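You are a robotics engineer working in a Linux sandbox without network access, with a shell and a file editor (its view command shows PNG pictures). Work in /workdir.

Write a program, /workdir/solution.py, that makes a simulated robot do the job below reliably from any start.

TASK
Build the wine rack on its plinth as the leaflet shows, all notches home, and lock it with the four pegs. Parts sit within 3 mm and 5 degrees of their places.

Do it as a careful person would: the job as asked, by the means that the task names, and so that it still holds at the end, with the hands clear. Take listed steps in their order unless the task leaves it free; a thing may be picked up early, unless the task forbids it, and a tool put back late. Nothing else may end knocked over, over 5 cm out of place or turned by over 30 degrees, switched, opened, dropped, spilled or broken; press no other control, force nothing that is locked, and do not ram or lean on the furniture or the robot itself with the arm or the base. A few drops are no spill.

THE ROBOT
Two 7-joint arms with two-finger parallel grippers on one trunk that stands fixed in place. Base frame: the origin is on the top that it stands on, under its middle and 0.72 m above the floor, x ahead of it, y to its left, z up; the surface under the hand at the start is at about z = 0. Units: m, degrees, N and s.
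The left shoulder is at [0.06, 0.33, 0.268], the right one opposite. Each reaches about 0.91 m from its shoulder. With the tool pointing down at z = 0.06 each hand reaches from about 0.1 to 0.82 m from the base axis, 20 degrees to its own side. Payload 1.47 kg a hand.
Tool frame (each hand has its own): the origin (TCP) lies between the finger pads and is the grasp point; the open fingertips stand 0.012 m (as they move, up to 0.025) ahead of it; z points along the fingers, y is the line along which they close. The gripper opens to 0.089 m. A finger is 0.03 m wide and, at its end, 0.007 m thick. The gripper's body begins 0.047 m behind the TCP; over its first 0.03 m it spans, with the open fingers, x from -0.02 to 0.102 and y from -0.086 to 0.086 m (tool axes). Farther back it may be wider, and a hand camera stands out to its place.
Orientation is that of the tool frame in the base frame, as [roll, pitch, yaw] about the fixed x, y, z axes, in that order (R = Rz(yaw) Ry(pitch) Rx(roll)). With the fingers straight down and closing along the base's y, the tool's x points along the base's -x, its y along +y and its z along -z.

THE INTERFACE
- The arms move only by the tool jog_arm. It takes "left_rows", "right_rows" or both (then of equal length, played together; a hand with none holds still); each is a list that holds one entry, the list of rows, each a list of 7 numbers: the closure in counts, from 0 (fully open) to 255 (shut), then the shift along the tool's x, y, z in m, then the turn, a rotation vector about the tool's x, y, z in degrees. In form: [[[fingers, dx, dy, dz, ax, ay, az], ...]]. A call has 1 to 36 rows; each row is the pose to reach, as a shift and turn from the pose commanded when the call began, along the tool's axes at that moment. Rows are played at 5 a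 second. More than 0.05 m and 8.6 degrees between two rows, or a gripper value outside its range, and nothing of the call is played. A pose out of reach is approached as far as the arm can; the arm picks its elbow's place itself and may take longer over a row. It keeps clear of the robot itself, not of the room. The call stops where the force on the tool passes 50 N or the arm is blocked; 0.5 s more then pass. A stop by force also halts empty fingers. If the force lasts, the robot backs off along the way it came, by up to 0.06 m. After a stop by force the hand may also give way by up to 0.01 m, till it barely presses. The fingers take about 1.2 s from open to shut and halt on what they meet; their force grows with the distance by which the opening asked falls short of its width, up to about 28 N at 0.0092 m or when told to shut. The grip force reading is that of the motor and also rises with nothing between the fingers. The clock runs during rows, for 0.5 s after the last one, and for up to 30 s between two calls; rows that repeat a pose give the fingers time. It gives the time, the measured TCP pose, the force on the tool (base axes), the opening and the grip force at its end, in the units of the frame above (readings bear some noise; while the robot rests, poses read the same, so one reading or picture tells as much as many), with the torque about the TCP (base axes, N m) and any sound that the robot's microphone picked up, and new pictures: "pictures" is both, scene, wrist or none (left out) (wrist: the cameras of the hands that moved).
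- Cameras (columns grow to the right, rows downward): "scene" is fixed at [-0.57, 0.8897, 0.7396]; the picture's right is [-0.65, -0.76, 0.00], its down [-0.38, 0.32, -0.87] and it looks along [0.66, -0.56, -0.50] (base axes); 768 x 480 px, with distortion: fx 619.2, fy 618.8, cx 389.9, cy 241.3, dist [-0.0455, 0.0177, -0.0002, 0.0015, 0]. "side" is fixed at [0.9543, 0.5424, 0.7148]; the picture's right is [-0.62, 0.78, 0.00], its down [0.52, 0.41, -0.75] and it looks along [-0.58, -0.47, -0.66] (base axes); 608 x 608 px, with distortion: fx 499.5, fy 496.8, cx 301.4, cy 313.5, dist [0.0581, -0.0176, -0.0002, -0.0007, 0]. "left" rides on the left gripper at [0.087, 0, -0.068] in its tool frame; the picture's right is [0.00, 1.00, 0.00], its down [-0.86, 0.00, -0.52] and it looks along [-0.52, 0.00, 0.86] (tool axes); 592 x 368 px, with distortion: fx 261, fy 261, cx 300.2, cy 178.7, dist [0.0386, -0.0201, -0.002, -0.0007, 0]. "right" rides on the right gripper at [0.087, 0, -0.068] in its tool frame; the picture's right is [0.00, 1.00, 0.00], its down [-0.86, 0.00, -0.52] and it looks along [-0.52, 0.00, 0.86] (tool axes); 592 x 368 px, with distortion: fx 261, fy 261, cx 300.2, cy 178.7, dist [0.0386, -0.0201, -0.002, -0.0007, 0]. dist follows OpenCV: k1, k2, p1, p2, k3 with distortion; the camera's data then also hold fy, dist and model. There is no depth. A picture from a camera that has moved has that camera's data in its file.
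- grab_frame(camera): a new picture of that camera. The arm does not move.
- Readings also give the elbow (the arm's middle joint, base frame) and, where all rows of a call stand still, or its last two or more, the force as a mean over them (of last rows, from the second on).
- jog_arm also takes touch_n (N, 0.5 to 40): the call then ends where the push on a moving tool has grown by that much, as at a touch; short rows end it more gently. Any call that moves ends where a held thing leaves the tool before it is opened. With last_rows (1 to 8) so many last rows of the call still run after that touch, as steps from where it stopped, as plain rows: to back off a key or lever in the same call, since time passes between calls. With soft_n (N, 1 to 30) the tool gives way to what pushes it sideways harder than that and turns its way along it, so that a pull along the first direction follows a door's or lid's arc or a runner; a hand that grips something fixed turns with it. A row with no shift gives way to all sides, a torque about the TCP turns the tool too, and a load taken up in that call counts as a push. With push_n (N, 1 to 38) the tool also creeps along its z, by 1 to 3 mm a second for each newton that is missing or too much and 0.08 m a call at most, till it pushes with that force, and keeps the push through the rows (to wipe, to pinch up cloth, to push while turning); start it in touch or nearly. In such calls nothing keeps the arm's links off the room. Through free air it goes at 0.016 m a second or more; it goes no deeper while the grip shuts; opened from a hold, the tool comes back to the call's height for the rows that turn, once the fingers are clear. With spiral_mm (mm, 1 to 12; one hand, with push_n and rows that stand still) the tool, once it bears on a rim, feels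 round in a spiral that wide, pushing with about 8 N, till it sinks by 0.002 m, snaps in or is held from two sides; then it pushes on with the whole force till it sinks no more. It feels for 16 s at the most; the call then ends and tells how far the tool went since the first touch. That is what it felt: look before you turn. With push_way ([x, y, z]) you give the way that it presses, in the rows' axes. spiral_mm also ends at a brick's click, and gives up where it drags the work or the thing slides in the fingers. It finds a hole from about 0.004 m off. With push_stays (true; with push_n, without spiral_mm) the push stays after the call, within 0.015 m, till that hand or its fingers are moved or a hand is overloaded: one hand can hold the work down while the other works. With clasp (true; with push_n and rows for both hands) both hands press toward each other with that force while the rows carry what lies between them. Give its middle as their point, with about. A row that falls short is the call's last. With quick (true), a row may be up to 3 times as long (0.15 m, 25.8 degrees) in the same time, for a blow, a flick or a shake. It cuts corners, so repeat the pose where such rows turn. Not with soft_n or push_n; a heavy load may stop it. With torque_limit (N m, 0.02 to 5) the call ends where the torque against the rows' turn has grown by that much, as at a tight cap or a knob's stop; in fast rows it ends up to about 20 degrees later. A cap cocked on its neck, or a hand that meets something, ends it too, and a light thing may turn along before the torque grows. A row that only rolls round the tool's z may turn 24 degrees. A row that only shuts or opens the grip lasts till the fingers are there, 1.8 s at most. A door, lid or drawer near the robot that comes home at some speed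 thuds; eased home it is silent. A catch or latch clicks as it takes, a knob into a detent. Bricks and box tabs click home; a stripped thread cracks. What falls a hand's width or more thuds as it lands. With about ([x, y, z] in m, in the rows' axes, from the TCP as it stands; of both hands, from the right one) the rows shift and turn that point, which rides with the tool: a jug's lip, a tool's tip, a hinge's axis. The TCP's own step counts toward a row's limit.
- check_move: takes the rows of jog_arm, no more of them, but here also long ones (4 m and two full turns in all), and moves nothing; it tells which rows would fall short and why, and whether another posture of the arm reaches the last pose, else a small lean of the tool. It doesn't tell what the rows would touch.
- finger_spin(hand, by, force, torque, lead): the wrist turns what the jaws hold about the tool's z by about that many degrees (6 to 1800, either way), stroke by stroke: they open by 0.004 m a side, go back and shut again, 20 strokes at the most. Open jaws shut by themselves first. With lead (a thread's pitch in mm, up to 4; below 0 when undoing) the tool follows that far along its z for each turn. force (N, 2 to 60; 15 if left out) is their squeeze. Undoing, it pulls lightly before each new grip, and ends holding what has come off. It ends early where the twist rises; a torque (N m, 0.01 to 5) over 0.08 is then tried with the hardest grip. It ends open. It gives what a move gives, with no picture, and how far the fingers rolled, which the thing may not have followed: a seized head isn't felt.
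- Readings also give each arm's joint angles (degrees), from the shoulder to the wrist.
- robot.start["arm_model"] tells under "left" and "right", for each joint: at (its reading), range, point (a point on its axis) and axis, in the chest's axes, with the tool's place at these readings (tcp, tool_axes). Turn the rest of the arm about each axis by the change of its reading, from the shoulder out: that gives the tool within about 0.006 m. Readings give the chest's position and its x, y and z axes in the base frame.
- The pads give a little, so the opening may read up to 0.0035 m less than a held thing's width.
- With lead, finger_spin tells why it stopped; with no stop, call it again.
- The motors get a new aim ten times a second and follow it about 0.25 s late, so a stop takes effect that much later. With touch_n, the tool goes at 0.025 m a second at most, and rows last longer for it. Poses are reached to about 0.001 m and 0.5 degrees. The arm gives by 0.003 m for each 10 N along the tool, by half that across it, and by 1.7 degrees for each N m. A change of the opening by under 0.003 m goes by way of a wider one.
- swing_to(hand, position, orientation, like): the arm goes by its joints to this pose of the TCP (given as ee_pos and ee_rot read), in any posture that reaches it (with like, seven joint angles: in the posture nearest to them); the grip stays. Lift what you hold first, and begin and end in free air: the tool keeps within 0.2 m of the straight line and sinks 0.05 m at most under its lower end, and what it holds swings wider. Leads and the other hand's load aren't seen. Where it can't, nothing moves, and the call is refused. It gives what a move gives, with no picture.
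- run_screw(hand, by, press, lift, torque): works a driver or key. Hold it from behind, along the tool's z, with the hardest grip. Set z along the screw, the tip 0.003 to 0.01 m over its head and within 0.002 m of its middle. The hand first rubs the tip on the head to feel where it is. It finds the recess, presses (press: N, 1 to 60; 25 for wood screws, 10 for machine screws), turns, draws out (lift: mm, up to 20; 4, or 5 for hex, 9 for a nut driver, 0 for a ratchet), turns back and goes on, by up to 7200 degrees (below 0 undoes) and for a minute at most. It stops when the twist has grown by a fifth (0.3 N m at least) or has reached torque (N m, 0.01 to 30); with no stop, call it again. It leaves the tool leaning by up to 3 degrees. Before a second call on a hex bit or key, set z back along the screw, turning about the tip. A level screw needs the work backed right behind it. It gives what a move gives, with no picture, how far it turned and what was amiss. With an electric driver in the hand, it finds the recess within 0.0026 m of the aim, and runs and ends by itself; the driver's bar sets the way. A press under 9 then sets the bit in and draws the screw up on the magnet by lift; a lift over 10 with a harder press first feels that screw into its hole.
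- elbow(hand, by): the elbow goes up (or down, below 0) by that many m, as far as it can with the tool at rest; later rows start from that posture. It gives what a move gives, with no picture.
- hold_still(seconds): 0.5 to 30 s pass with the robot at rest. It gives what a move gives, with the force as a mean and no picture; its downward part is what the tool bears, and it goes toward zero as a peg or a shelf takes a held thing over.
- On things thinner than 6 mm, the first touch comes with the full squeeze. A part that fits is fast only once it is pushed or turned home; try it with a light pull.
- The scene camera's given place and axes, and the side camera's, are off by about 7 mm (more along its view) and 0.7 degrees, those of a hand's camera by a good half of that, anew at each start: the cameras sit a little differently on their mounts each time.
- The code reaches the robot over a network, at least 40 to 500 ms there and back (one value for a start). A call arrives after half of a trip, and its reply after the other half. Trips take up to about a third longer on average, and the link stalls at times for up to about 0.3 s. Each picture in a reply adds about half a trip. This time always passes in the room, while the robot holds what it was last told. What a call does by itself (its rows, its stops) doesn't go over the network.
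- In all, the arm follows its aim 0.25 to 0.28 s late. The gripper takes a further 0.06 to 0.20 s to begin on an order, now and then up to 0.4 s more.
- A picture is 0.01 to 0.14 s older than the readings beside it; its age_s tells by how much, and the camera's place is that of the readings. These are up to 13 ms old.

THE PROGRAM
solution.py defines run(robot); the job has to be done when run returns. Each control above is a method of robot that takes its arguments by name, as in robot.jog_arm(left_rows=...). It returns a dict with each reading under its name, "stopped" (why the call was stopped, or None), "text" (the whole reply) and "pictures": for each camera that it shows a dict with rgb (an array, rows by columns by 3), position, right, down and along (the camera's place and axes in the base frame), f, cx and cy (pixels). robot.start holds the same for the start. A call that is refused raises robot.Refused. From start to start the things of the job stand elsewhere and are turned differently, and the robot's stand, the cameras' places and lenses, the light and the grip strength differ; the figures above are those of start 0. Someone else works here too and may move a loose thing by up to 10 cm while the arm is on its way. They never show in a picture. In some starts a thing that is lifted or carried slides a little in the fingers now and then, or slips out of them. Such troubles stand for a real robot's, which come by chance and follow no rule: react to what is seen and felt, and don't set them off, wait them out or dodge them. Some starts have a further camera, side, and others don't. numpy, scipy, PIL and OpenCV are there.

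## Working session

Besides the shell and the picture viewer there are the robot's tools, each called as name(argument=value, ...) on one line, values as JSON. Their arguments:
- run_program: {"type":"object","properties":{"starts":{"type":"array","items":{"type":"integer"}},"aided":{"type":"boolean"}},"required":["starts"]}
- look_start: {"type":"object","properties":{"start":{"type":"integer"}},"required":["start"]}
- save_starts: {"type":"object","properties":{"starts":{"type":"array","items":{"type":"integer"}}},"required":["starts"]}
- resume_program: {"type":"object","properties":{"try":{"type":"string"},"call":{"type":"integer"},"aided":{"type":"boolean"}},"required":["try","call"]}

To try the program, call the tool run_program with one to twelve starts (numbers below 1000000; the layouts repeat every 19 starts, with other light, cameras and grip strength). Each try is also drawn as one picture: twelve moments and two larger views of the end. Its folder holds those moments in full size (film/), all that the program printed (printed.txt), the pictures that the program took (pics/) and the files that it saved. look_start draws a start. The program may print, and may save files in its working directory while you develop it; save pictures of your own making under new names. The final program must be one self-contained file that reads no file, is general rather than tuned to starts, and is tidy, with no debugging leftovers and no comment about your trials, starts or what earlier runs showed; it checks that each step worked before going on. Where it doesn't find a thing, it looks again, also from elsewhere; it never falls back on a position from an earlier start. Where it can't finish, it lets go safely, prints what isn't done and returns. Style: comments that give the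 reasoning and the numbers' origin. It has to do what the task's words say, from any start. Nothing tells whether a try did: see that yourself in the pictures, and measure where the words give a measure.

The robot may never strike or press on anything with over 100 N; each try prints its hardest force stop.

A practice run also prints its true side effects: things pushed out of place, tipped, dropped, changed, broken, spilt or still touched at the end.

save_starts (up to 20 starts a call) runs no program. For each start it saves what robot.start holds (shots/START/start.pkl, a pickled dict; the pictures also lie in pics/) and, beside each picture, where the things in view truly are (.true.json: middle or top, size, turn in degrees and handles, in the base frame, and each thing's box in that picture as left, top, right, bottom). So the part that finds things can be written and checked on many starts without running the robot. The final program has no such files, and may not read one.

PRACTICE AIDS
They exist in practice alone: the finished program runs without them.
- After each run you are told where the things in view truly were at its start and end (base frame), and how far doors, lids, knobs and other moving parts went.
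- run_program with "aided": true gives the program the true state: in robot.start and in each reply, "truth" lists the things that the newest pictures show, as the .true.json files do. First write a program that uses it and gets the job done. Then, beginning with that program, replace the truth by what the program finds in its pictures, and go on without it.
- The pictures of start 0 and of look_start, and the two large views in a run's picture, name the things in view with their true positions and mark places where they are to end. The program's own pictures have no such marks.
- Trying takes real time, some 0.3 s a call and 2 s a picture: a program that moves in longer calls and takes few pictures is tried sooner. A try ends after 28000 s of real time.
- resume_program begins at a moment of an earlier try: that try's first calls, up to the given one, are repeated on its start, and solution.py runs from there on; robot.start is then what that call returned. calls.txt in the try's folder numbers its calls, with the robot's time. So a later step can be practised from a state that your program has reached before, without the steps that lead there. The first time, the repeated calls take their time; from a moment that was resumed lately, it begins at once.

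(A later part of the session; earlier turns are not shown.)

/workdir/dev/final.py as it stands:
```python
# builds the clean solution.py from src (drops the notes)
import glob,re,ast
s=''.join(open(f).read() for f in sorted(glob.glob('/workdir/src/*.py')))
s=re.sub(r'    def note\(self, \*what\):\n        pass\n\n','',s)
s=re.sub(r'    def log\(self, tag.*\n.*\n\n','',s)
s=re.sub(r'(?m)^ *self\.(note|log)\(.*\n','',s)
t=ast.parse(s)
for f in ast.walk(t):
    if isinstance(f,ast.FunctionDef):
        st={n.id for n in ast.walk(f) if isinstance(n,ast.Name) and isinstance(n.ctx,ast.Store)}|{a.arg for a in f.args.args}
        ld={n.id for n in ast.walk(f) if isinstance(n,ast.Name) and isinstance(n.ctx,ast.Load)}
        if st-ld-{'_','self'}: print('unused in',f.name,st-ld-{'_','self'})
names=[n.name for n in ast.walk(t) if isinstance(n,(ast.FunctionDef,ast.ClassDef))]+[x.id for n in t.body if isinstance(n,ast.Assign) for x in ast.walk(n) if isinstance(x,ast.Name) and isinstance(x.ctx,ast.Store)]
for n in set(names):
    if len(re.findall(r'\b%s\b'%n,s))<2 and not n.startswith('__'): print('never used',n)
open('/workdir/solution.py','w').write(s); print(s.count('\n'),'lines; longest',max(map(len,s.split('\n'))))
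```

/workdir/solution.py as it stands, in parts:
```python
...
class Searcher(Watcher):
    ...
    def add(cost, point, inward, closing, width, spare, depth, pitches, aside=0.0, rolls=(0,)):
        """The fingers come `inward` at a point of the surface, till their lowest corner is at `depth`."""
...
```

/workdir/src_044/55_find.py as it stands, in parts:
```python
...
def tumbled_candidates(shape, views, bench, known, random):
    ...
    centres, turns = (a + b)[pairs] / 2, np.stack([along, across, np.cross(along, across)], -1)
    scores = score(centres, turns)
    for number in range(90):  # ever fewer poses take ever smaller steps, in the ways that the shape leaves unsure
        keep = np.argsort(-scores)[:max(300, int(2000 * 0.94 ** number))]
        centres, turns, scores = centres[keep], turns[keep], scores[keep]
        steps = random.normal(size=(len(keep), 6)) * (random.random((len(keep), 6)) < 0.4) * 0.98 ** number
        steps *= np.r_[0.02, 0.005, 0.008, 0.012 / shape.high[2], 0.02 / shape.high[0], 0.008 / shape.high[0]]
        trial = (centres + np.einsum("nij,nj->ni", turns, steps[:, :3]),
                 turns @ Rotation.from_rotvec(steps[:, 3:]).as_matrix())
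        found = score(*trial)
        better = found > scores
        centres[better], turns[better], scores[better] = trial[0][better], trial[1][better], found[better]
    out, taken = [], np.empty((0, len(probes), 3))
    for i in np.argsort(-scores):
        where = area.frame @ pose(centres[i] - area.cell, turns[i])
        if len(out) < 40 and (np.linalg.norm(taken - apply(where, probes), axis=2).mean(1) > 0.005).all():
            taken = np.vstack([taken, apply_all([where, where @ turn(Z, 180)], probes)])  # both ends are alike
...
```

```bash
cd /workdir && pgrep -fa sim_plan; rm -rf src_044 && cp -r src src_044 && python3 dev/final.py && python3 - <<'E'
import ast,builtins,re,symtable
s=open('solution.py').read()
ns={}; exec(compile(s,'solution.py','exec'),ns)
# any global name that is read but never defined
def walk(t):
    for sym in t.get_symbols():
        if sym.is_global() and sym.is_referenced() and sym.get_name() not in ns and not hasattr(builtins,sym.get_name()): print('undefined',t.get_name(),sym.get_name())
    for c in t.get_children(): walk(c)
walk(symtable.symtable(s,'s','exec'))
# any self.attribute that is never set or defined
used=set(re.findall(r'self\.(\w+)',s)); defined=set(re.findall(r'def (\w+)',s))
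for n in ast.walk(ast.parse(s)):
    if isinstance(n,ast.Attribute) and isinstance(n.ctx,ast.Store): defined.add(n.attr)
    if isinstance(n,ast.Name) and isinstance(n.ctx,ast.Store): defined.add(n.id)
print('attributes not defined:',used-defined)
E
grep -n -i -E "\bnote\b|\.log\(\"|open\(|pickle|trial|\bstart [0-9]|layout|debug|TODO|earlier|truth|print\(" solution.py | cut -c1-150
```

```text
2720 lines; longest 120
undefined top z
undefined top r
undefined top x
undefined top y
undefined top angle
attributes not defined: set()
168:        def trial(angle):
176:        miss = trial(angle)[0]
179:        miss, q1, q2, q4, cosine, forearm, out, across = trial(angle)
1337:        trial = (centres + np.einsum("nij,nj->ni", turns, steps[:, :3]),
1339:        found = score(*trial)
1341:        centres[better], turns[better], scores[better] = trial[0][better], trial[1][better], found[better]
2679:                print("Setback:", trouble)
2707:            print("Not built in:", ", ".join("%d x %s" % (count, name) for name, count in missing.items()))
2709:            print("The rack is built and pegged.")
2718:        print("Stopped:", trouble)
```

```bash
cd /workdir && sed -i 's/\btrial(/solve(/g' src/20_kin.py && sed -i 's/\btrial\b/jogged/g' src/55_find.py && sed -i 's/^                 turns @ Rotation.from_rotvec(steps/                  turns @ Rotation.from_rotvec(steps/' src/55_find.py && grep -n -E "solve\(angle|jogged" src/*.py && python3 dev/final.py && python3 -c "exec(open('solution.py').read())" && rm -rf src_044 && cp -r src src_044 && cp solution.py dev/final_044.py && md5sum solution.py
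```

```text
src/20_kin.py:63:        def solve(angle):
src/20_kin.py:71:        miss = solve(angle)[0]
src/20_kin.py:74:        miss, q1, q2, q4, cosine, forearm, out, across = solve(angle)
src/40_motion.py:354:        take another, the more so the straighter the wrist is. A hop of a few degrees that it refuses is jogged."""
src/55_find.py:92:    against it where one shows another colour. Random poses are then jogged toward the points that speak for it."""
src/55_find.py:132:        jogged = (centres + np.einsum("nij,nj->ni", turns, steps[:, :3]),
src/55_find.py:134:        found = score(*jogged)
src/55_find.py:136:        centres[better], turns[better], scores[better] = jogged[0][better], jogged[1][better], found[better]
2720 lines; longest 120
c313bd62cf5b6b529bed854a3495c64f  solution.py
```

run_program(starts=[107,108,109,110,111,112,113,114,115,116,117,118])

```text
start 107: the program ran to its end; ended at 1024 s after 620 calls; force stops 0; side effects: none; picture: runs/044_start107/film.png
truly, at the start (base frame, m): rack plinth middle [0.542, 0.134, 0.011], turned 88.0 degrees; notched runner middle [0.684, 0.465, 0.021], turned 90.0 degrees; notched runner middle [0.539, 0.622, 0.015], turned 24.0 degrees; scalloped rail middle [0.676, -0.24, 0.028], turned 90.0 degrees; scalloped rail middle [0.634, -0.24, 0.028], turned 90.0 degrees; side panel middle [0.431, 0.387, 0.059], turned 180.0 degrees; side panel middle [0.431, 0.439, 0.059], turned 180.0 degrees; scalloped rail middle [0.807, -0.045, 0.022], turned -84.0 degrees; scalloped rail middle [0.55, -0.24, 0.028], turned 90.0 degrees; side panel middle [0.431, 0.491, 0.059], turned 180.0 degrees; side panel middle [0.431, 0.543, 0.059], turned 180.0 degrees; scalloped rail middle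 [0.508, -0.24, 0.028], turned 90.0 degrees; scalloped rail middle [0.466, -0.24, 0.028], turned 90.0 degrees; dark top bar middle [0.6, 0.465, 0.023], turned 90.0 degrees; dark top bar middle [0.774, 0.488, 0.017], turned -76.0 degrees; locking peg middle [0.708, 0.166, 0.025], turned 73.0 degrees
truly, at the end (base frame, m): rack plinth middle [0.542, 0.134, 0.011], turned 88.0 degrees; notched runner middle [0.537, -0.014, 0.028], turned -2.0 degrees; notched runner middle [0.548, 0.282, 0.028], turned -2.0 degrees; scalloped rail middle [0.608, 0.131, 0.152], turned -92.0 degrees; scalloped rail middle [0.479, 0.136, 0.26], turned -92.0 degrees; side panel middle [0.548, 0.282, 0.098], turned 178.0 degrees; side panel middle [0.538, -0.015, 0.206], turned 178.0 degrees; scalloped rail middle [0.609, 0.131, 0.26], turned -92.0 degrees; scalloped rail middle [0.478, 0.136, 0.152], turned 88.0 degrees; side panel middle [0.549, 0.281, 0.206], turned 178.0 degrees; side panel middle [0.537, -0.014, 0.098], turned 178.0 degrees; scalloped rail middle [0.478, 0.136, 0.044], turned 88.0 degrees; scalloped rail middle [0.608, 0.132, 0.044], turned 88.0 degrees; dark top bar middle [0.539, -0.015, 0.278], turned -2.0 degrees; dark top bar middle [0.549, 0.281, 0.278], turned -2.0 degrees; locking peg middle [0.604, -0.018, 0.282], turned -17.0 degrees
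The rack is built and pegged.

start 108: the program ran to its end; ended at 1295 s after 692 calls; force stops 0; side effects: none; picture: runs/044_start108/film.png
truly, at the start (base frame, m): rack plinth middle [0.399, 0.133, 0.011], turned -89.0 degrees; notched runner middle [0.216, -0.165, 0.021], turned -90.0 degrees; notched runner middle [0.127, -0.154, 0.015], turned 118.0 degrees; scalloped rail middle [0.224, 0.54, 0.028], turned -90.0 degrees; scalloped rail middle [0.068, 0.603, 0.022], turned -102.0 degrees; side panel middle [0.469, -0.087, 0.059], turned 0.0 degrees; side panel middle [0.469, -0.139, 0.059], turned 0.0 degrees; scalloped rail middle [0.308, 0.54, 0.028], turned -90.0 degrees; scalloped rail middle [0.35, 0.54, 0.028], turned -90.0 degrees; side panel middle [0.469, -0.191, 0.059], turned 0.0 degrees; side panel middle [0.469, -0.243, 0.059], turned 0.0 degrees; scalloped rail middle [0.392, 0.54, 0.028], turned -90.0 degrees; scalloped rail middle [0.486, 0.512, 0.022], turned 93.0 degrees; dark top bar middle [0.3, -0.165, 0.023], turned -90.0 degrees; dark top bar middle [0.354, -0.337, 0.017], turned 179.0 degrees; locking peg middle [0.11, -0.02, 0.007], turned 121.0 degrees
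truly, at the end (base frame, m): rack plinth middle [0.399, 0.133, 0.011], turned -89.0 degrees; notched runner middle [0.398, 0.281, 0.028], turned 1.0 degrees; notched runner middle [0.402, -0.015, 0.028], turned -179.0 degrees; scalloped rail middle [0.336, 0.131, 0.26], turned -89.0 degrees; scalloped rail middle [0.466, 0.133, 0.26], turned -89.0 degrees; side panel middle [0.399, 0.28, 0.206], turned -179.0 degrees; side panel middle [0.398, 0.281, 0.098], turned 1.0 degrees; scalloped rail middle [0.466, 0.133, 0.152], turned 91.0 degrees; scalloped rail middle [0.336, 0.131, 0.152], turned -89.0 degrees; side panel middle [0.403, -0.016, 0.206], turned -179.0 degrees; side panel middle [0.402, -0.015, 0.098], turned 1.0 degrees; scalloped rail middle [0.335, 0.132, 0.044], turned 91.0 degrees; scalloped rail middle [0.465, 0.134, 0.044], turned -89.0 degrees; dark top bar middle [0.403, -0.016, 0.278], turned 1.0 degrees; dark top bar middle [0.4, 0.28, 0.278], turned -179.0 degrees; locking peg middle [0.464, 0.281, 0.282], turned -136.0 degrees
Setback: the top bar at (0.335, -0.158, 0.169) slipped out of the left hand
The rack is built and pegged.

start 109: the program ran to its end; ended at 968 s after 587 calls; force stops 0; side effects: none; picture: runs/044_start109/film.png
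truly, at the start (base frame, m): rack plinth middle [0.404, 0.146, 0.011], turned 25.0 degrees; notched runner middle [0.684, 0.465, 0.021], turned 90.0 degrees; notched runner middle [0.642, 0.465, 0.021], turned 90.0 degrees; scalloped rail middle [0.676, -0.24, 0.028], turned 90.0 degrees; scalloped rail middle [0.634, -0.24, 0.028], turned 90.0 degrees; side panel middle [0.431, 0.387, 0.059], turned 180.0 degrees; side panel middle [0.431, 0.439, 0.059], turned 180.0 degrees; scalloped rail middle [0.592, -0.24, 0.028], turned 90.0 degrees; scalloped rail middle [0.415, -0.228, 0.022], turned -94.0 degrees; side panel middle [0.431, 0.491, 0.059], turned 180.0 degrees; side panel middle [0.431, 0.543, 0.059], turned 180.0 degrees; scalloped rail middle [0.508, -0.24, 0.028], turned 90.0 degrees; scalloped rail middle [0.466, -0.24, 0.028], turned 90.0 degrees; dark top bar middle [0.8, 0.375, 0.017], turned -149.0 degrees; dark top bar middle [0.823, 0.214, 0.017], turned 164.0 degrees; locking peg middle [0.675, 0.022, 0.007], turned -29.0 degrees
truly, at the end (base frame, m): rack plinth middle [0.404, 0.146, 0.011], turned 25.0 degrees; notched runner middle [0.538, 0.208, 0.028], turned 115.0 degrees; notched runner middle [0.27, 0.084, 0.028], turned 115.0 degrees; scalloped rail middle [0.432, 0.087, 0.152], turned 25.0 degrees; scalloped rail middle [0.377, 0.205, 0.26], turned -155.0 degrees; side panel middle [0.27, 0.084, 0.098], turned 115.0 degrees; side panel middle [0.27, 0.084, 0.206], turned 115.0 degrees; scalloped rail middle [0.432, 0.087, 0.26], turned 25.0 degrees; scalloped rail middle [0.377, 0.205, 0.044], turned -155.0 degrees; side panel middle [0.538, 0.208, 0.206], turned -65.0 degrees; side panel middle [0.538, 0.209, 0.098], turned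 -65.0 degrees; scalloped rail middle [0.377, 0.205, 0.152], turned 25.0 degrees; scalloped rail middle [0.431, 0.087, 0.044], turned -155.0 degrees; dark top bar middle [0.27, 0.084, 0.278], turned 115.0 degrees; dark top bar middle [0.539, 0.208, 0.278], turned -65.0 degrees; locking peg middle [0.298, 0.025, 0.282], turned -108.0 degrees
The rack is built and pegged.

start 110: the program ran to its end; ended at 1246 s after 637 calls; force stops 0; side effects: none; picture: runs/044_start110/film.png
truly, at the start (base frame, m): rack plinth middle [0.508, -0.204, 0.011], turned -1.0 degrees; notched runner middle [0.058, -0.193, 0.015], turned 166.0 degrees; notched runner middle [0.325, -0.63, 0.015], turned -9.0 degrees; scalloped rail middle [0.224, 0.24, 0.028], turned -90.0 degrees; scalloped rail middle [0.266, 0.24, 0.028], turned -90.0 degrees; side panel middle [0.469, -0.387, 0.059], turned 0.0 degrees; side panel middle [0.469, -0.439, 0.059], turned 0.0 degrees; scalloped rail middle [0.308, 0.24, 0.028], turned -90.0 degrees; scalloped rail middle [0.35, 0.24, 0.028], turned -90.0 degrees; side panel middle [0.469, -0.491, 0.059], turned 0.0 degrees; side panel middle [0.469, -0.543, 0.059], turned 0.0 degrees; scalloped rail middle [0.392, 0.24, 0.028], turned -90.0 degrees; scalloped rail middle [0.475, 0.094, 0.022], turned -90.0 degrees; dark top bar middle [0.3, -0.465, 0.023], turned -90.0 degrees; dark top bar middle [0.281, -0.146, 0.017], turned -75.0 degrees; locking peg middle [0.132, -0.122, 0.007], turned -152.0 degrees
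truly, at the end (base frame, m): rack plinth middle [0.508, -0.204, 0.011], turned -1.0 degrees; notched runner middle [0.656, -0.206, 0.028], turned -91.0 degrees; notched runner middle [0.36, -0.2, 0.028], turned 89.0 degrees; scalloped rail middle [0.507, -0.267, 0.26], turned 179.0 degrees; scalloped rail middle [0.51, -0.137, 0.152], turned 179.0 degrees; side panel middle [0.36, -0.199, 0.206], turned -91.0 degrees; side panel middle [0.361, -0.2, 0.098], turned 89.0 degrees; scalloped rail middle [0.507, -0.267, 0.152], turned 179.0 degrees; scalloped rail middle [0.507, -0.268, 0.044], turned 179.0 degrees; side panel middle [0.656, -0.204, 0.206], turned 89.0 degrees; side panel middle [0.657, -0.205, 0.098], turned -91.0 degrees; scalloped rail middle [0.51, -0.138, 0.044], turned -1.0 degrees; scalloped rail middle [0.509, -0.137, 0.26], turned 179.0 degrees; dark top bar middle [0.36, -0.2, 0.278], turned 89.0 degrees; dark top bar middle [0.656, -0.204, 0.278], turned 89.0 degrees; locking peg middle [0.362, -0.135, 0.282], turned -46.0 degrees
Setback: no free way for the right arm
Setback: no free way for the right arm
The rack is built and pegged.

start 111: the program ran to its end; ended at 1080 s after 644 calls; force stops 0; side effects: none; picture: runs/044_start111/film.png
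truly, at the start (base frame, m): rack plinth middle [0.536, 0.15, 0.011], turned 90.0 degrees; notched runner middle [0.761, 0.445, 0.019], turned -4.0 degrees; notched runner middle [0.711, 0.491, 0.02], turned 9.0 degrees; scalloped rail middle [0.676, -0.24, 0.028], turned 90.0 degrees; scalloped rail middle [0.634, -0.24, 0.028], turned 90.0 degrees; side panel middle [0.431, 0.387, 0.059], turned 180.0 degrees; side panel middle [0.431, 0.439, 0.059], turned 180.0 degrees; scalloped rail middle [0.592, -0.24, 0.028], turned 90.0 degrees; scalloped rail middle [0.55, -0.24, 0.028], turned 90.0 degrees; side panel middle [0.431, 0.491, 0.059], turned 180.0 degrees; side panel middle [0.431, 0.543, 0.059], turned 180.0 degrees; scalloped rail middle [0.508, -0.24, 0.028], turned 90.0 degrees; scalloped rail middle [0.801, -0.281, 0.022], turned -114.0 degrees; dark top bar middle [0.6, 0.465, 0.023], turned 90.0 degrees; dark top bar middle [0.804, 0.234, 0.017], turned -87.0 degrees; locking peg middle [0.851, 0.037, 0.007], turned -114.0 degrees
truly, at the end (base frame, m): rack plinth middle [0.536, 0.15, 0.011], turned 90.0 degrees; notched runner middle [0.536, 0.298, 0.028], turned 0.0 degrees; notched runner middle [0.536, 0.002, 0.028], turned 0.0 degrees; scalloped rail middle [0.471, 0.149, 0.152], turned -90.0 degrees; scalloped rail middle [0.471, 0.149, 0.26], turned -90.0 degrees; side panel middle [0.536, 0.001, 0.098], turned -180.0 degrees; side panel middle [0.536, 0.297, 0.206], turned -180.0 degrees; scalloped rail middle [0.601, 0.15, 0.152], turned -90.0 degrees; scalloped rail middle [0.471, 0.15, 0.044], turned 90.0 degrees; side panel middle [0.536, 0.001, 0.206], turned -180.0 degrees; side panel middle [0.536, 0.298, 0.098], turned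 -180.0 degrees; scalloped rail middle [0.601, 0.15, 0.044], turned -90.0 degrees; scalloped rail middle [0.601, 0.15, 0.26], turned -90.0 degrees; dark top bar middle [0.536, 0.002, 0.278], turned -180.0 degrees; dark top bar middle [0.535, 0.298, 0.278], turned 0.0 degrees; locking peg middle [0.6, 0.298, 0.282], turned 167.0 degrees
The rack is built and pegged.

start 112: the program ran to its end; ended at 1065 s after 674 calls; force stops 0; side effects: none; picture: runs/044_start112/film.png
truly, at the start (base frame, m): rack plinth middle [0.513, -0.281, 0.011], turned 157.0 degrees; notched runner middle [0.216, -0.565, 0.021], turned -90.0 degrees; notched runner middle [0.142, -0.537, 0.015], turned -80.0 degrees; scalloped rail middle [0.224, 0.14, 0.028], turned -90.0 degrees; scalloped rail middle [0.266, 0.14, 0.028], turned -90.0 degrees; side panel middle [0.469, -0.487, 0.059], turned 0.0 degrees; side panel middle [0.469, -0.539, 0.059], turned 0.0 degrees; scalloped rail middle [0.308, 0.14, 0.028], turned -90.0 degrees; scalloped rail middle [0.35, 0.14, 0.028], turned -90.0 degrees; side panel middle [0.469, -0.591, 0.059], turned 0.0 degrees; side panel middle [0.469, -0.643, 0.059], turned 0.0 degrees; scalloped rail middle [0.392, 0.14, 0.028], turned -90.0 degrees; scalloped rail middle [0.434, 0.14, 0.028], turned -90.0 degrees; dark top bar middle [0.3, -0.565, 0.023], turned -90.0 degrees; dark top bar middle [0.611, -0.695, 0.017], turned -6.0 degrees; locking peg middle [0.165, -0.314, 0.007], turned 44.0 degrees
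truly, at the end (base frame, m): rack plinth middle [0.513, -0.281, 0.011], turned 157.0 degrees; notched runner middle [0.649, -0.341, 0.028], turned -113.0 degrees; notched runner middle [0.377, -0.223, 0.028], turned 67.0 degrees; scalloped rail middle [0.488, -0.341, 0.26], turned 156.0 degrees; scalloped rail middle [0.539, -0.222, 0.26], turned 156.0 degrees; side panel middle [0.378, -0.222, 0.098], turned -114.0 degrees; side panel middle [0.649, -0.341, 0.206], turned -114.0 degrees; scalloped rail middle [0.54, -0.222, 0.152], turned -24.0 degrees; scalloped rail middle [0.487, -0.341, 0.044], turned -24.0 degrees; side panel middle [0.378, -0.222, 0.206], turned 66.0 degrees; side panel middle [0.649, -0.341, 0.098], turned 66.0 degrees; scalloped rail middle [0.539, -0.222, 0.044], turned -24.0 degrees; scalloped rail middle [0.487, -0.341, 0.152], turned -24.0 degrees; dark top bar middle [0.649, -0.341, 0.278], turned 66.0 degrees; dark top bar middle [0.378, -0.223, 0.278], turned -113.0 degrees; locking peg middle [0.404, -0.163, 0.282], turned 30.0 degrees
The rack is built and pegged.

start 113: the program ran to its end; ended at 1512 s after 729 calls; force stops 0; side effects: none; picture: runs/044_start113/film.png
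truly, at the start (base frame, m): rack plinth middle [0.443, -0.165, 0.011], turned -168.0 degrees; notched runner middle [0.839, 0.154, 0.015], turned 135.0 degrees; notched runner middle [0.692, 0.115, 0.021], turned 90.0 degrees; scalloped rail middle [0.726, -0.59, 0.028], turned 90.0 degrees; scalloped rail middle [0.684, -0.59, 0.028], turned 90.0 degrees; side panel middle [0.481, 0.037, 0.059], turned 180.0 degrees; side panel middle [0.481, 0.089, 0.059], turned 180.0 degrees; scalloped rail middle [0.642, -0.59, 0.028], turned 90.0 degrees; scalloped rail middle [0.872, -0.462, 0.022], turned -111.0 degrees; side panel middle [0.481, 0.141, 0.059], turned 180.0 degrees; side panel middle [0.481, 0.193, 0.059], turned 180.0 degrees; scalloped rail middle [0.558, -0.59, 0.028], turned 90.0 degrees; scalloped rail middle [0.476, -0.568, 0.022], turned 94.0 degrees; dark top bar middle [0.65, 0.115, 0.023], turned 90.0 degrees; dark top bar middle [0.615, 0.26, 0.017], turned 160.0 degrees; locking peg middle [0.685, -0.062, 0.007], turned 33.0 degrees
truly, at the end (base frame, m): rack plinth middle [0.443, -0.164, 0.011], turned -168.0 degrees; notched runner middle [0.588, -0.134, 0.028], turned 102.0 degrees; notched runner middle [0.298, -0.194, 0.028], turned 102.0 degrees; scalloped rail middle [0.456, -0.227, 0.152], turned 12.0 degrees; scalloped rail middle [0.43, -0.099, 0.152], turned 12.0 degrees; side panel middle [0.298, -0.193, 0.098], turned -78.0 degrees; side panel middle [0.588, -0.133, 0.098], turned -78.0 degrees; scalloped rail middle [0.429, -0.099, 0.26], turned 12.0 degrees; scalloped rail middle [0.456, -0.226, 0.26], turned -168.0 degrees; side panel middle [0.588, -0.133, 0.206], turned -78.0 degrees; side panel middle [0.298, -0.193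, 0.206], turned 102.0 degrees; scalloped rail middle [0.43, -0.1, 0.044], turned 12.0 degrees; scalloped rail middle [0.456, -0.227, 0.044], turned 12.0 degrees; dark top bar middle [0.298, -0.192, 0.278], turned 102.0 degrees; dark top bar middle [0.588, -0.132, 0.278], turned -78.0 degrees; locking peg middle [0.601, -0.196, 0.282], turned -153.0 degrees
Setback: the rail at (0.517, -0.471, 0.215) slipped out of the right hand
Setback: the top bar at (0.298, -0.192, 0.277) is not home
The rack is built and pegged.

start 114: the program ran to its end; ended at 975 s after 587 calls; force stops 0; side effects: none; picture: runs/044_start114/film.png
truly, at the start (base frame, m): rack plinth middle [0.38, -0.03, 0.011], turned -90.0 degrees; notched runner middle [0.057, -0.163, 0.015], turned -91.0 degrees; notched runner middle [0.332, -0.564, 0.015], turned 158.0 degrees; scalloped rail middle [0.18, 0.304, 0.022], turned -89.0 degrees; scalloped rail middle [0.266, 0.34, 0.028], turned -90.0 degrees; side panel middle [0.469, -0.287, 0.059], turned 0.0 degrees; side panel middle [0.469, -0.339, 0.059], turned 0.0 degrees; scalloped rail middle [0.308, 0.34, 0.028], turned -90.0 degrees; scalloped rail middle [0.35, 0.34, 0.028], turned -90.0 degrees; side panel middle [0.469, -0.391, 0.059], turned 0.0 degrees; side panel middle [0.469, -0.443, 0.059], turned 0.0 degrees; scalloped rail middle [0.392, 0.34, 0.028], turned -90.0 degrees; scalloped rail middle [0.434, 0.34, 0.028], turned -90.0 degrees; dark top bar middle [0.3, -0.365, 0.023], turned -90.0 degrees; dark top bar middle [0.342, -0.365, 0.023], turned -90.0 degrees; locking peg middle [0.089, 0.177, 0.007], turned 160.0 degrees
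truly, at the end (base frame, m): rack plinth middle [0.38, -0.03, 0.011], turned -90.0 degrees; notched runner middle [0.38, -0.178, 0.028], turned -180.0 degrees; notched runner middle [0.38, 0.118, 0.028], turned -180.0 degrees; scalloped rail middle [0.315, -0.029, 0.26], turned -90.0 degrees; scalloped rail middle [0.445, -0.029, 0.152], turned 90.0 degrees; side panel middle [0.38, 0.12, 0.206], turned 0.0 degrees; side panel middle [0.381, -0.176, 0.206], turned 0.0 degrees; scalloped rail middle [0.315, -0.029, 0.152], turned -90.0 degrees; scalloped rail middle [0.445, -0.029, 0.044], turned 90.0 degrees; side panel middle [0.381, -0.177, 0.098], turned 0.0 degrees; side panel middle [0.38, 0.119, 0.098], turned -180.0 degrees; scalloped rail middle [0.315, -0.03, 0.044], turned -90.0 degrees; scalloped rail middle [0.445, -0.028, 0.26], turned -90.0 degrees; dark top bar middle [0.38, 0.12, 0.278], turned 0.0 degrees; dark top bar middle [0.381, -0.176, 0.278], turned 0.0 degrees; locking peg middle [0.446, -0.176, 0.282], turned -165.0 degrees
The rack is built and pegged.

start 115: the program ran to its end; ended at 1031 s after 595 calls; force stops 0; side effects: none; picture: runs/044_start115/film.png
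truly, at the start (base frame, m): rack plinth middle [0.415, 0.192, 0.011], turned -14.0 degrees; notched runner middle [0.73, 0.398, 0.015], turned 91.0 degrees; notched runner middle [0.545, 0.62, 0.015], turned 173.0 degrees; scalloped rail middle [0.676, -0.24, 0.028], turned 90.0 degrees; scalloped rail middle [0.804, -0.172, 0.022], turned -109.0 degrees; side panel middle [0.431, 0.387, 0.059], turned 180.0 degrees; side panel middle [0.431, 0.439, 0.059], turned 180.0 degrees; scalloped rail middle [0.592, -0.24, 0.028], turned 90.0 degrees; scalloped rail middle [0.55, -0.24, 0.028], turned 90.0 degrees; side panel middle [0.431, 0.491, 0.059], turned 180.0 degrees; side panel middle [0.431, 0.543, 0.059], turned 180.0 degrees; scalloped rail middle [0.508, -0.24, 0.028], turned 90.0 degrees; scalloped rail middle [0.466, -0.24, 0.028], turned 90.0 degrees; dark top bar middle [0.6, 0.465, 0.023], turned 90.0 degrees; dark top bar middle [0.826, 0.239, 0.017], turned -105.0 degrees; locking peg middle [0.393, -0.01, 0.007], turned 137.0 degrees
truly, at the end (base frame, m): rack plinth middle [0.415, 0.192, 0.011], turned -14.0 degrees; notched runner middle [0.272, 0.228, 0.028], turned 76.0 degrees; notched runner middle [0.558, 0.155, 0.028], turned 76.0 degrees; scalloped rail middle [0.4, 0.128, 0.26], turned -14.0 degrees; scalloped rail middle [0.432, 0.254, 0.26], turned 166.0 degrees; side panel middle [0.559, 0.155, 0.098], turned -104.0 degrees; side panel middle [0.559, 0.155, 0.206], turned 76.0 degrees; scalloped rail middle [0.4, 0.129, 0.152], turned 166.0 degrees; scalloped rail middle [0.431, 0.255, 0.152], turned 166.0 degrees; side panel middle [0.272, 0.229, 0.098], turned -104.0 degrees; side panel middle [0.272, 0.228, 0.206], turned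 -104.0 degrees; scalloped rail middle [0.399, 0.129, 0.044], turned -14.0 degrees; scalloped rail middle [0.431, 0.255, 0.044], turned -14.0 degrees; dark top bar middle [0.273, 0.228, 0.278], turned -104.0 degrees; dark top bar middle [0.56, 0.155, 0.278], turned -104.0 degrees; locking peg middle [0.288, 0.291, 0.282], turned 1.0 degrees
The rack is built and pegged.

start 116: the program ran to its end; ended at 1086 s after 645 calls; force stops 0; side effects: none; picture: runs/044_start116/film.png
truly, at the start (base frame, m): rack plinth middle [0.488, -0.18, 0.011], turned -155.0 degrees; notched runner middle [0.096, -0.549, 0.015], turned 62.0 degrees; notched runner middle [0.153, -0.331, 0.015], turned 100.0 degrees; scalloped rail middle [0.224, 0.24, 0.028], turned -90.0 degrees; scalloped rail middle [0.266, 0.24, 0.028], turned -90.0 degrees; side panel middle [0.469, -0.387, 0.059], turned 0.0 degrees; side panel middle [0.469, -0.439, 0.059], turned 0.0 degrees; scalloped rail middle [0.308, 0.24, 0.028], turned -90.0 degrees; scalloped rail middle [0.35, 0.24, 0.028], turned -90.0 degrees; side panel middle [0.469, -0.491, 0.059], turned 0.0 degrees; side panel middle [0.469, -0.543, 0.059], turned 0.0 degrees; scalloped rail middle [0.392, 0.24, 0.028], turned -90.0 degrees; scalloped rail middle [0.434, 0.24, 0.028], turned -90.0 degrees; dark top bar middle [0.3, -0.465, 0.023], turned -90.0 degrees; dark top bar middle [0.384, -0.663, 0.017], turned -157.0 degrees; locking peg middle [0.157, 0.086, 0.007], turned -17.0 degrees
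truly, at the end (base frame, m): rack plinth middle [0.488, -0.18, 0.011], turned -155.0 degrees; notched runner middle [0.623, -0.117, 0.028], turned 115.0 degrees; notched runner middle [0.354, -0.242, 0.028], turned -65.0 degrees; scalloped rail middle [0.516, -0.237, 0.26], turned -155.0 degrees; scalloped rail middle [0.461, -0.12, 0.044], turned -155.0 degrees; side panel middle [0.623, -0.117, 0.098], turned -65.0 degrees; side panel middle [0.354, -0.241, 0.206], turned -65.0 degrees; scalloped rail middle [0.461, -0.12, 0.152], turned -155.0 degrees; scalloped rail middle [0.516, -0.238, 0.152], turned -155.0 degrees; side panel middle [0.623, -0.116, 0.206], turned 115.0 degrees; side panel middle [0.354, -0.241, 0.098], turned -65.0 degrees; scalloped rail middle [0.516, -0.238, 0.044], turned 25.0 degrees; scalloped rail middle [0.461, -0.119, 0.26], turned 25.0 degrees; dark top bar middle [0.623, -0.116, 0.278], turned -65.0 degrees; dark top bar middle [0.354, -0.241, 0.278], turned -65.0 degrees; locking peg middle [0.327, -0.181, 0.282], turned 10.0 degrees
Setback: the fingers did not get to the runner at (0.153, -0.331, 0.014): out of reach
The rack is built and pegged.

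start 117: the program ran to its end; ended at 1194 s after 611 calls; force stops 0; side effects: none; picture: runs/044_start117/film.png
truly, at the start (base frame, m): rack plinth middle [0.468, 0.179, 0.011], turned -164.0 degrees; notched runner middle [0.122, -0.039, 0.015], turned 97.0 degrees; notched runner middle [0.358, -0.383, 0.015], turned 47.0 degrees; scalloped rail middle [0.224, 0.54, 0.028], turned -90.0 degrees; scalloped rail middle [0.266, 0.54, 0.028], turned -90.0 degrees; side panel middle [0.469, -0.087, 0.059], turned 0.0 degrees; side panel middle [0.469, -0.139, 0.059], turned 0.0 degrees; scalloped rail middle [0.308, 0.54, 0.028], turned -90.0 degrees; scalloped rail middle [0.124, 0.605, 0.022], turned -82.0 degrees; side panel middle [0.469, -0.191, 0.059], turned 0.0 degrees; side panel middle [0.469, -0.243, 0.059], turned 0.0 degrees; scalloped rail middle [0.392, 0.54, 0.028], turned -90.0 degrees; scalloped rail middle [0.434, 0.54, 0.028], turned -90.0 degrees; dark top bar middle [0.3, -0.165, 0.023], turned -90.0 degrees; dark top bar middle [0.342, -0.165, 0.023], turned -90.0 degrees; locking peg middle [0.344, -0.014, 0.007], turned -6.0 degrees
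truly, at the end (base frame, m): rack plinth middle [0.468, 0.179, 0.011], turned -164.0 degrees; notched runner middle [0.61, 0.219, 0.028], turned -74.0 degrees; notched runner middle [0.326, 0.137, 0.028], turned -74.0 degrees; scalloped rail middle [0.486, 0.115, 0.26], turned -164.0 degrees; scalloped rail middle [0.486, 0.115, 0.152], turned 16.0 degrees; side panel middle [0.61, 0.218, 0.098], turned 106.0 degrees; side panel middle [0.61, 0.219, 0.206], turned 106.0 degrees; scalloped rail middle [0.45, 0.24, 0.152], turned 16.0 degrees; scalloped rail middle [0.45, 0.239, 0.26], turned -164.0 degrees; side panel middle [0.326, 0.136, 0.206], turned -74.0 degrees; side panel middle [0.326, 0.136, 0.098], turned 106.0 degrees; scalloped rail middle [0.45, 0.24, 0.044], turned -164.0 degrees; scalloped rail middle [0.486, 0.115, 0.044], turned -164.0 degrees; dark top bar middle [0.326, 0.135, 0.278], turned -74.0 degrees; dark top bar middle [0.61, 0.218, 0.278], turned 106.0 degrees; locking peg middle [0.592, 0.28, 0.282], turned -23.0 degrees
The rack is built and pegged.

start 118: the program ran to its end; ended at 1232 s after 660 calls; force stops 0; side effects: none; picture: runs/044_start118/film.png
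truly, at the start (base frame, m): rack plinth middle [0.464, -0.048, 0.011], turned -28.0 degrees; notched runner middle [0.475, -0.527, 0.015], turned 163.0 degrees; notched runner middle [0.094, -0.243, 0.015], turned -168.0 degrees; scalloped rail middle [0.204, 0.284, 0.029], turned -95.0 degrees; scalloped rail middle [0.266, 0.34, 0.028], turned -90.0 degrees; side panel middle [0.469, -0.287, 0.059], turned 0.0 degrees; side panel middle [0.469, -0.339, 0.059], turned 0.0 degrees; scalloped rail middle [0.308, 0.34, 0.028], turned -90.0 degrees; scalloped rail middle [0.35, 0.34, 0.028], turned -90.0 degrees; side panel middle [0.469, -0.391, 0.059], turned 0.0 degrees; side panel middle [0.469, -0.443, 0.059], turned 0.0 degrees; scalloped rail middle [0.392, 0.34, 0.028], turned -90.0 degrees; scalloped rail middle [0.434, 0.34, 0.028], turned -90.0 degrees; dark top bar middle [0.3, -0.365, 0.023], turned -90.0 degrees; dark top bar middle [0.196, -0.496, 0.017], turned -30.0 degrees; locking peg middle [0.479, 0.172, 0.007], turned -22.0 degrees
truly, at the end (base frame, m): rack plinth middle [0.464, -0.048, 0.011], turned -28.0 degrees; notched runner middle [0.334, 0.022, 0.028], turned -118.0 degrees; notched runner middle [0.595, -0.117, 0.028], turned 62.0 degrees; scalloped rail middle [0.495, 0.01, 0.26], turned -28.0 degrees; scalloped rail middle [0.434, -0.105, 0.152], turned 152.0 degrees; side panel middle [0.595, -0.116, 0.098], turned 62.0 degrees; side panel middle [0.334, 0.022, 0.098], turned 62.0 degrees; scalloped rail middle [0.495, 0.01, 0.152], turned -28.0 degrees; scalloped rail middle [0.434, -0.105, 0.044], turned 152.0 degrees; side panel middle [0.595, -0.116, 0.206], turned 62.0 degrees; side panel middle [0.334, 0.022, 0.206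], turned 62.0 degrees; scalloped rail middle [0.495, 0.01, 0.044], turned 152.0 degrees; scalloped rail middle [0.434, -0.105, 0.26], turned 152.0 degrees; dark top bar middle [0.335, 0.022, 0.278], turned 62.0 degrees; dark top bar middle [0.596, -0.117, 0.278], turned -118.0 degrees; locking peg middle [0.626, -0.06, 0.282], turned -13.0 degrees
Setback: the rail at (0.204, 0.284, 0.029) is caught on something
The rack is built and pegged.
```

```bash
cd /workdir && md5sum solution.py dev/final_044.py; ls runs/044_start113 runs/044_start113/film; tail -12 runs/044_start113/calls.txt | cut -c1-200; ls runs/044_start113/pics | sort -n | tail -8; python3 -c "
from PIL import Image; import glob
for f in sorted(glob.glob('runs/044_start113/film/*')):
    if f.endswith('png') or f.endswith('jpg'): print(f, Image.open(f).size)"
```

```text
c313bd62cf5b6b529bed854a3495c64f  solution.py
c313bd62cf5b6b529bed854a3495c64f  dev/final_044.py
runs/044_start113:
calls.txt
film
film.png
pics
printed.txt
solution.py

runs/044_start113/film:
00_0s.png
01_39s.png
02_100s.png
03_154s.png
04_249s.png
05_349s.png
06_542s.png
07_745s.png
08_924s.png
09_1084s.png
10_1341s.png
11_1512s.png
718 1485.5 s jog_arm
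719 1489.8 s jog_arm
720 1491.6 s jog_arm
721 1493.3 s jog_arm
722 1495.1 s jog_arm
723 1498.9 s jog_arm
724 1500.5 s jog_arm
725 1502.3 s jog_arm
726 1504.6 s swing_to
727 1506.5 s swing_to
728 1508.8 s swing_to
729 1511.5 s swing_to
759_right.json
759_right.png
761_right.json
761_right.png
774_left.json
774_left.png
775_right.json
775_right.png
runs/044_start113/film/00_0s.png (640, 400)
runs/044_start113/film/01_39s.png (640, 400)
runs/044_start113/film/02_100s.png (640, 400)
runs/044_start113/film/03_154s.png (640, 400)
runs/044_start113/film/04_249s.png (640, 400)
runs/044_start113/film/05_349s.png (640, 400)
runs/044_start113/film/06_542s.png (640, 400)
runs/044_start113/film/07_745s.png (640, 400)
runs/044_start113/film/08_924s.png (640, 400)
runs/044_start113/film/09_1084s.png (640, 400)
runs/044_start113/film/10_1341s.png (640, 400)
runs/044_start113/film/11_1512s.png (640, 400)
```

View /workdir/runs/044_start113/film.png

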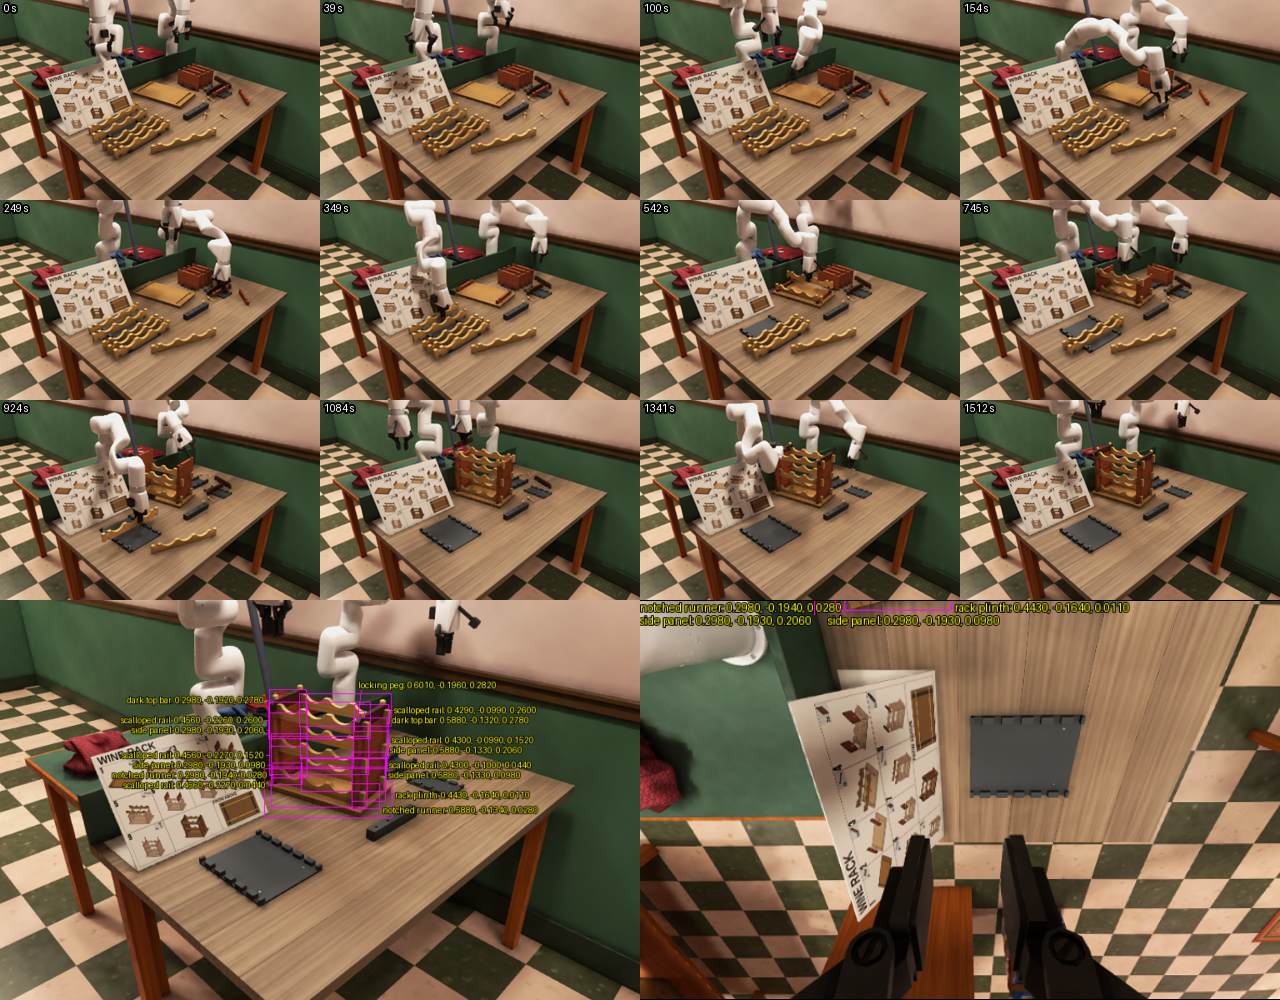

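```bash
cd /workdir && md5sum solution.py dev/final_044.py && ls runs | tail -20 && ls runs/044_start107 runs/044_start107/film && ls runs/044_start107/pics | tail -12 && tail -30 runs/044_start107/printed.txt
```

```text
c313bd62cf5b6b529bed854a3495c64f  solution.py
c313bd62cf5b6b529bed854a3495c64f  dev/final_044.py
038_start97
038_start98
038_start99
039_start99
040_start99
041_start99
042_start99
043_start99
044_start107
044_start108
044_start109
044_start110
044_start111
044_start112
044_start113
044_start114
044_start115
044_start116
044_start117
044_start118
runs/044_start107:
calls.txt
film
film.png
pics
printed.txt
solution.py

runs/044_start107/film:
00_0s.png
01_37s.png
02_87s.png
03_112s.png
04_172s.png
05_244s.png
06_344s.png
07_484s.png
08_667s.png
09_782s.png
10_916s.png
11_1024s.png
641_left.json
641_left.png
643_left.json
643_left.png
654_right.json
654_right.png
655_left.json
655_left.png
667_left.json
667_left.png
668_right.json
668_right.png
The rack is built and pegged.
```

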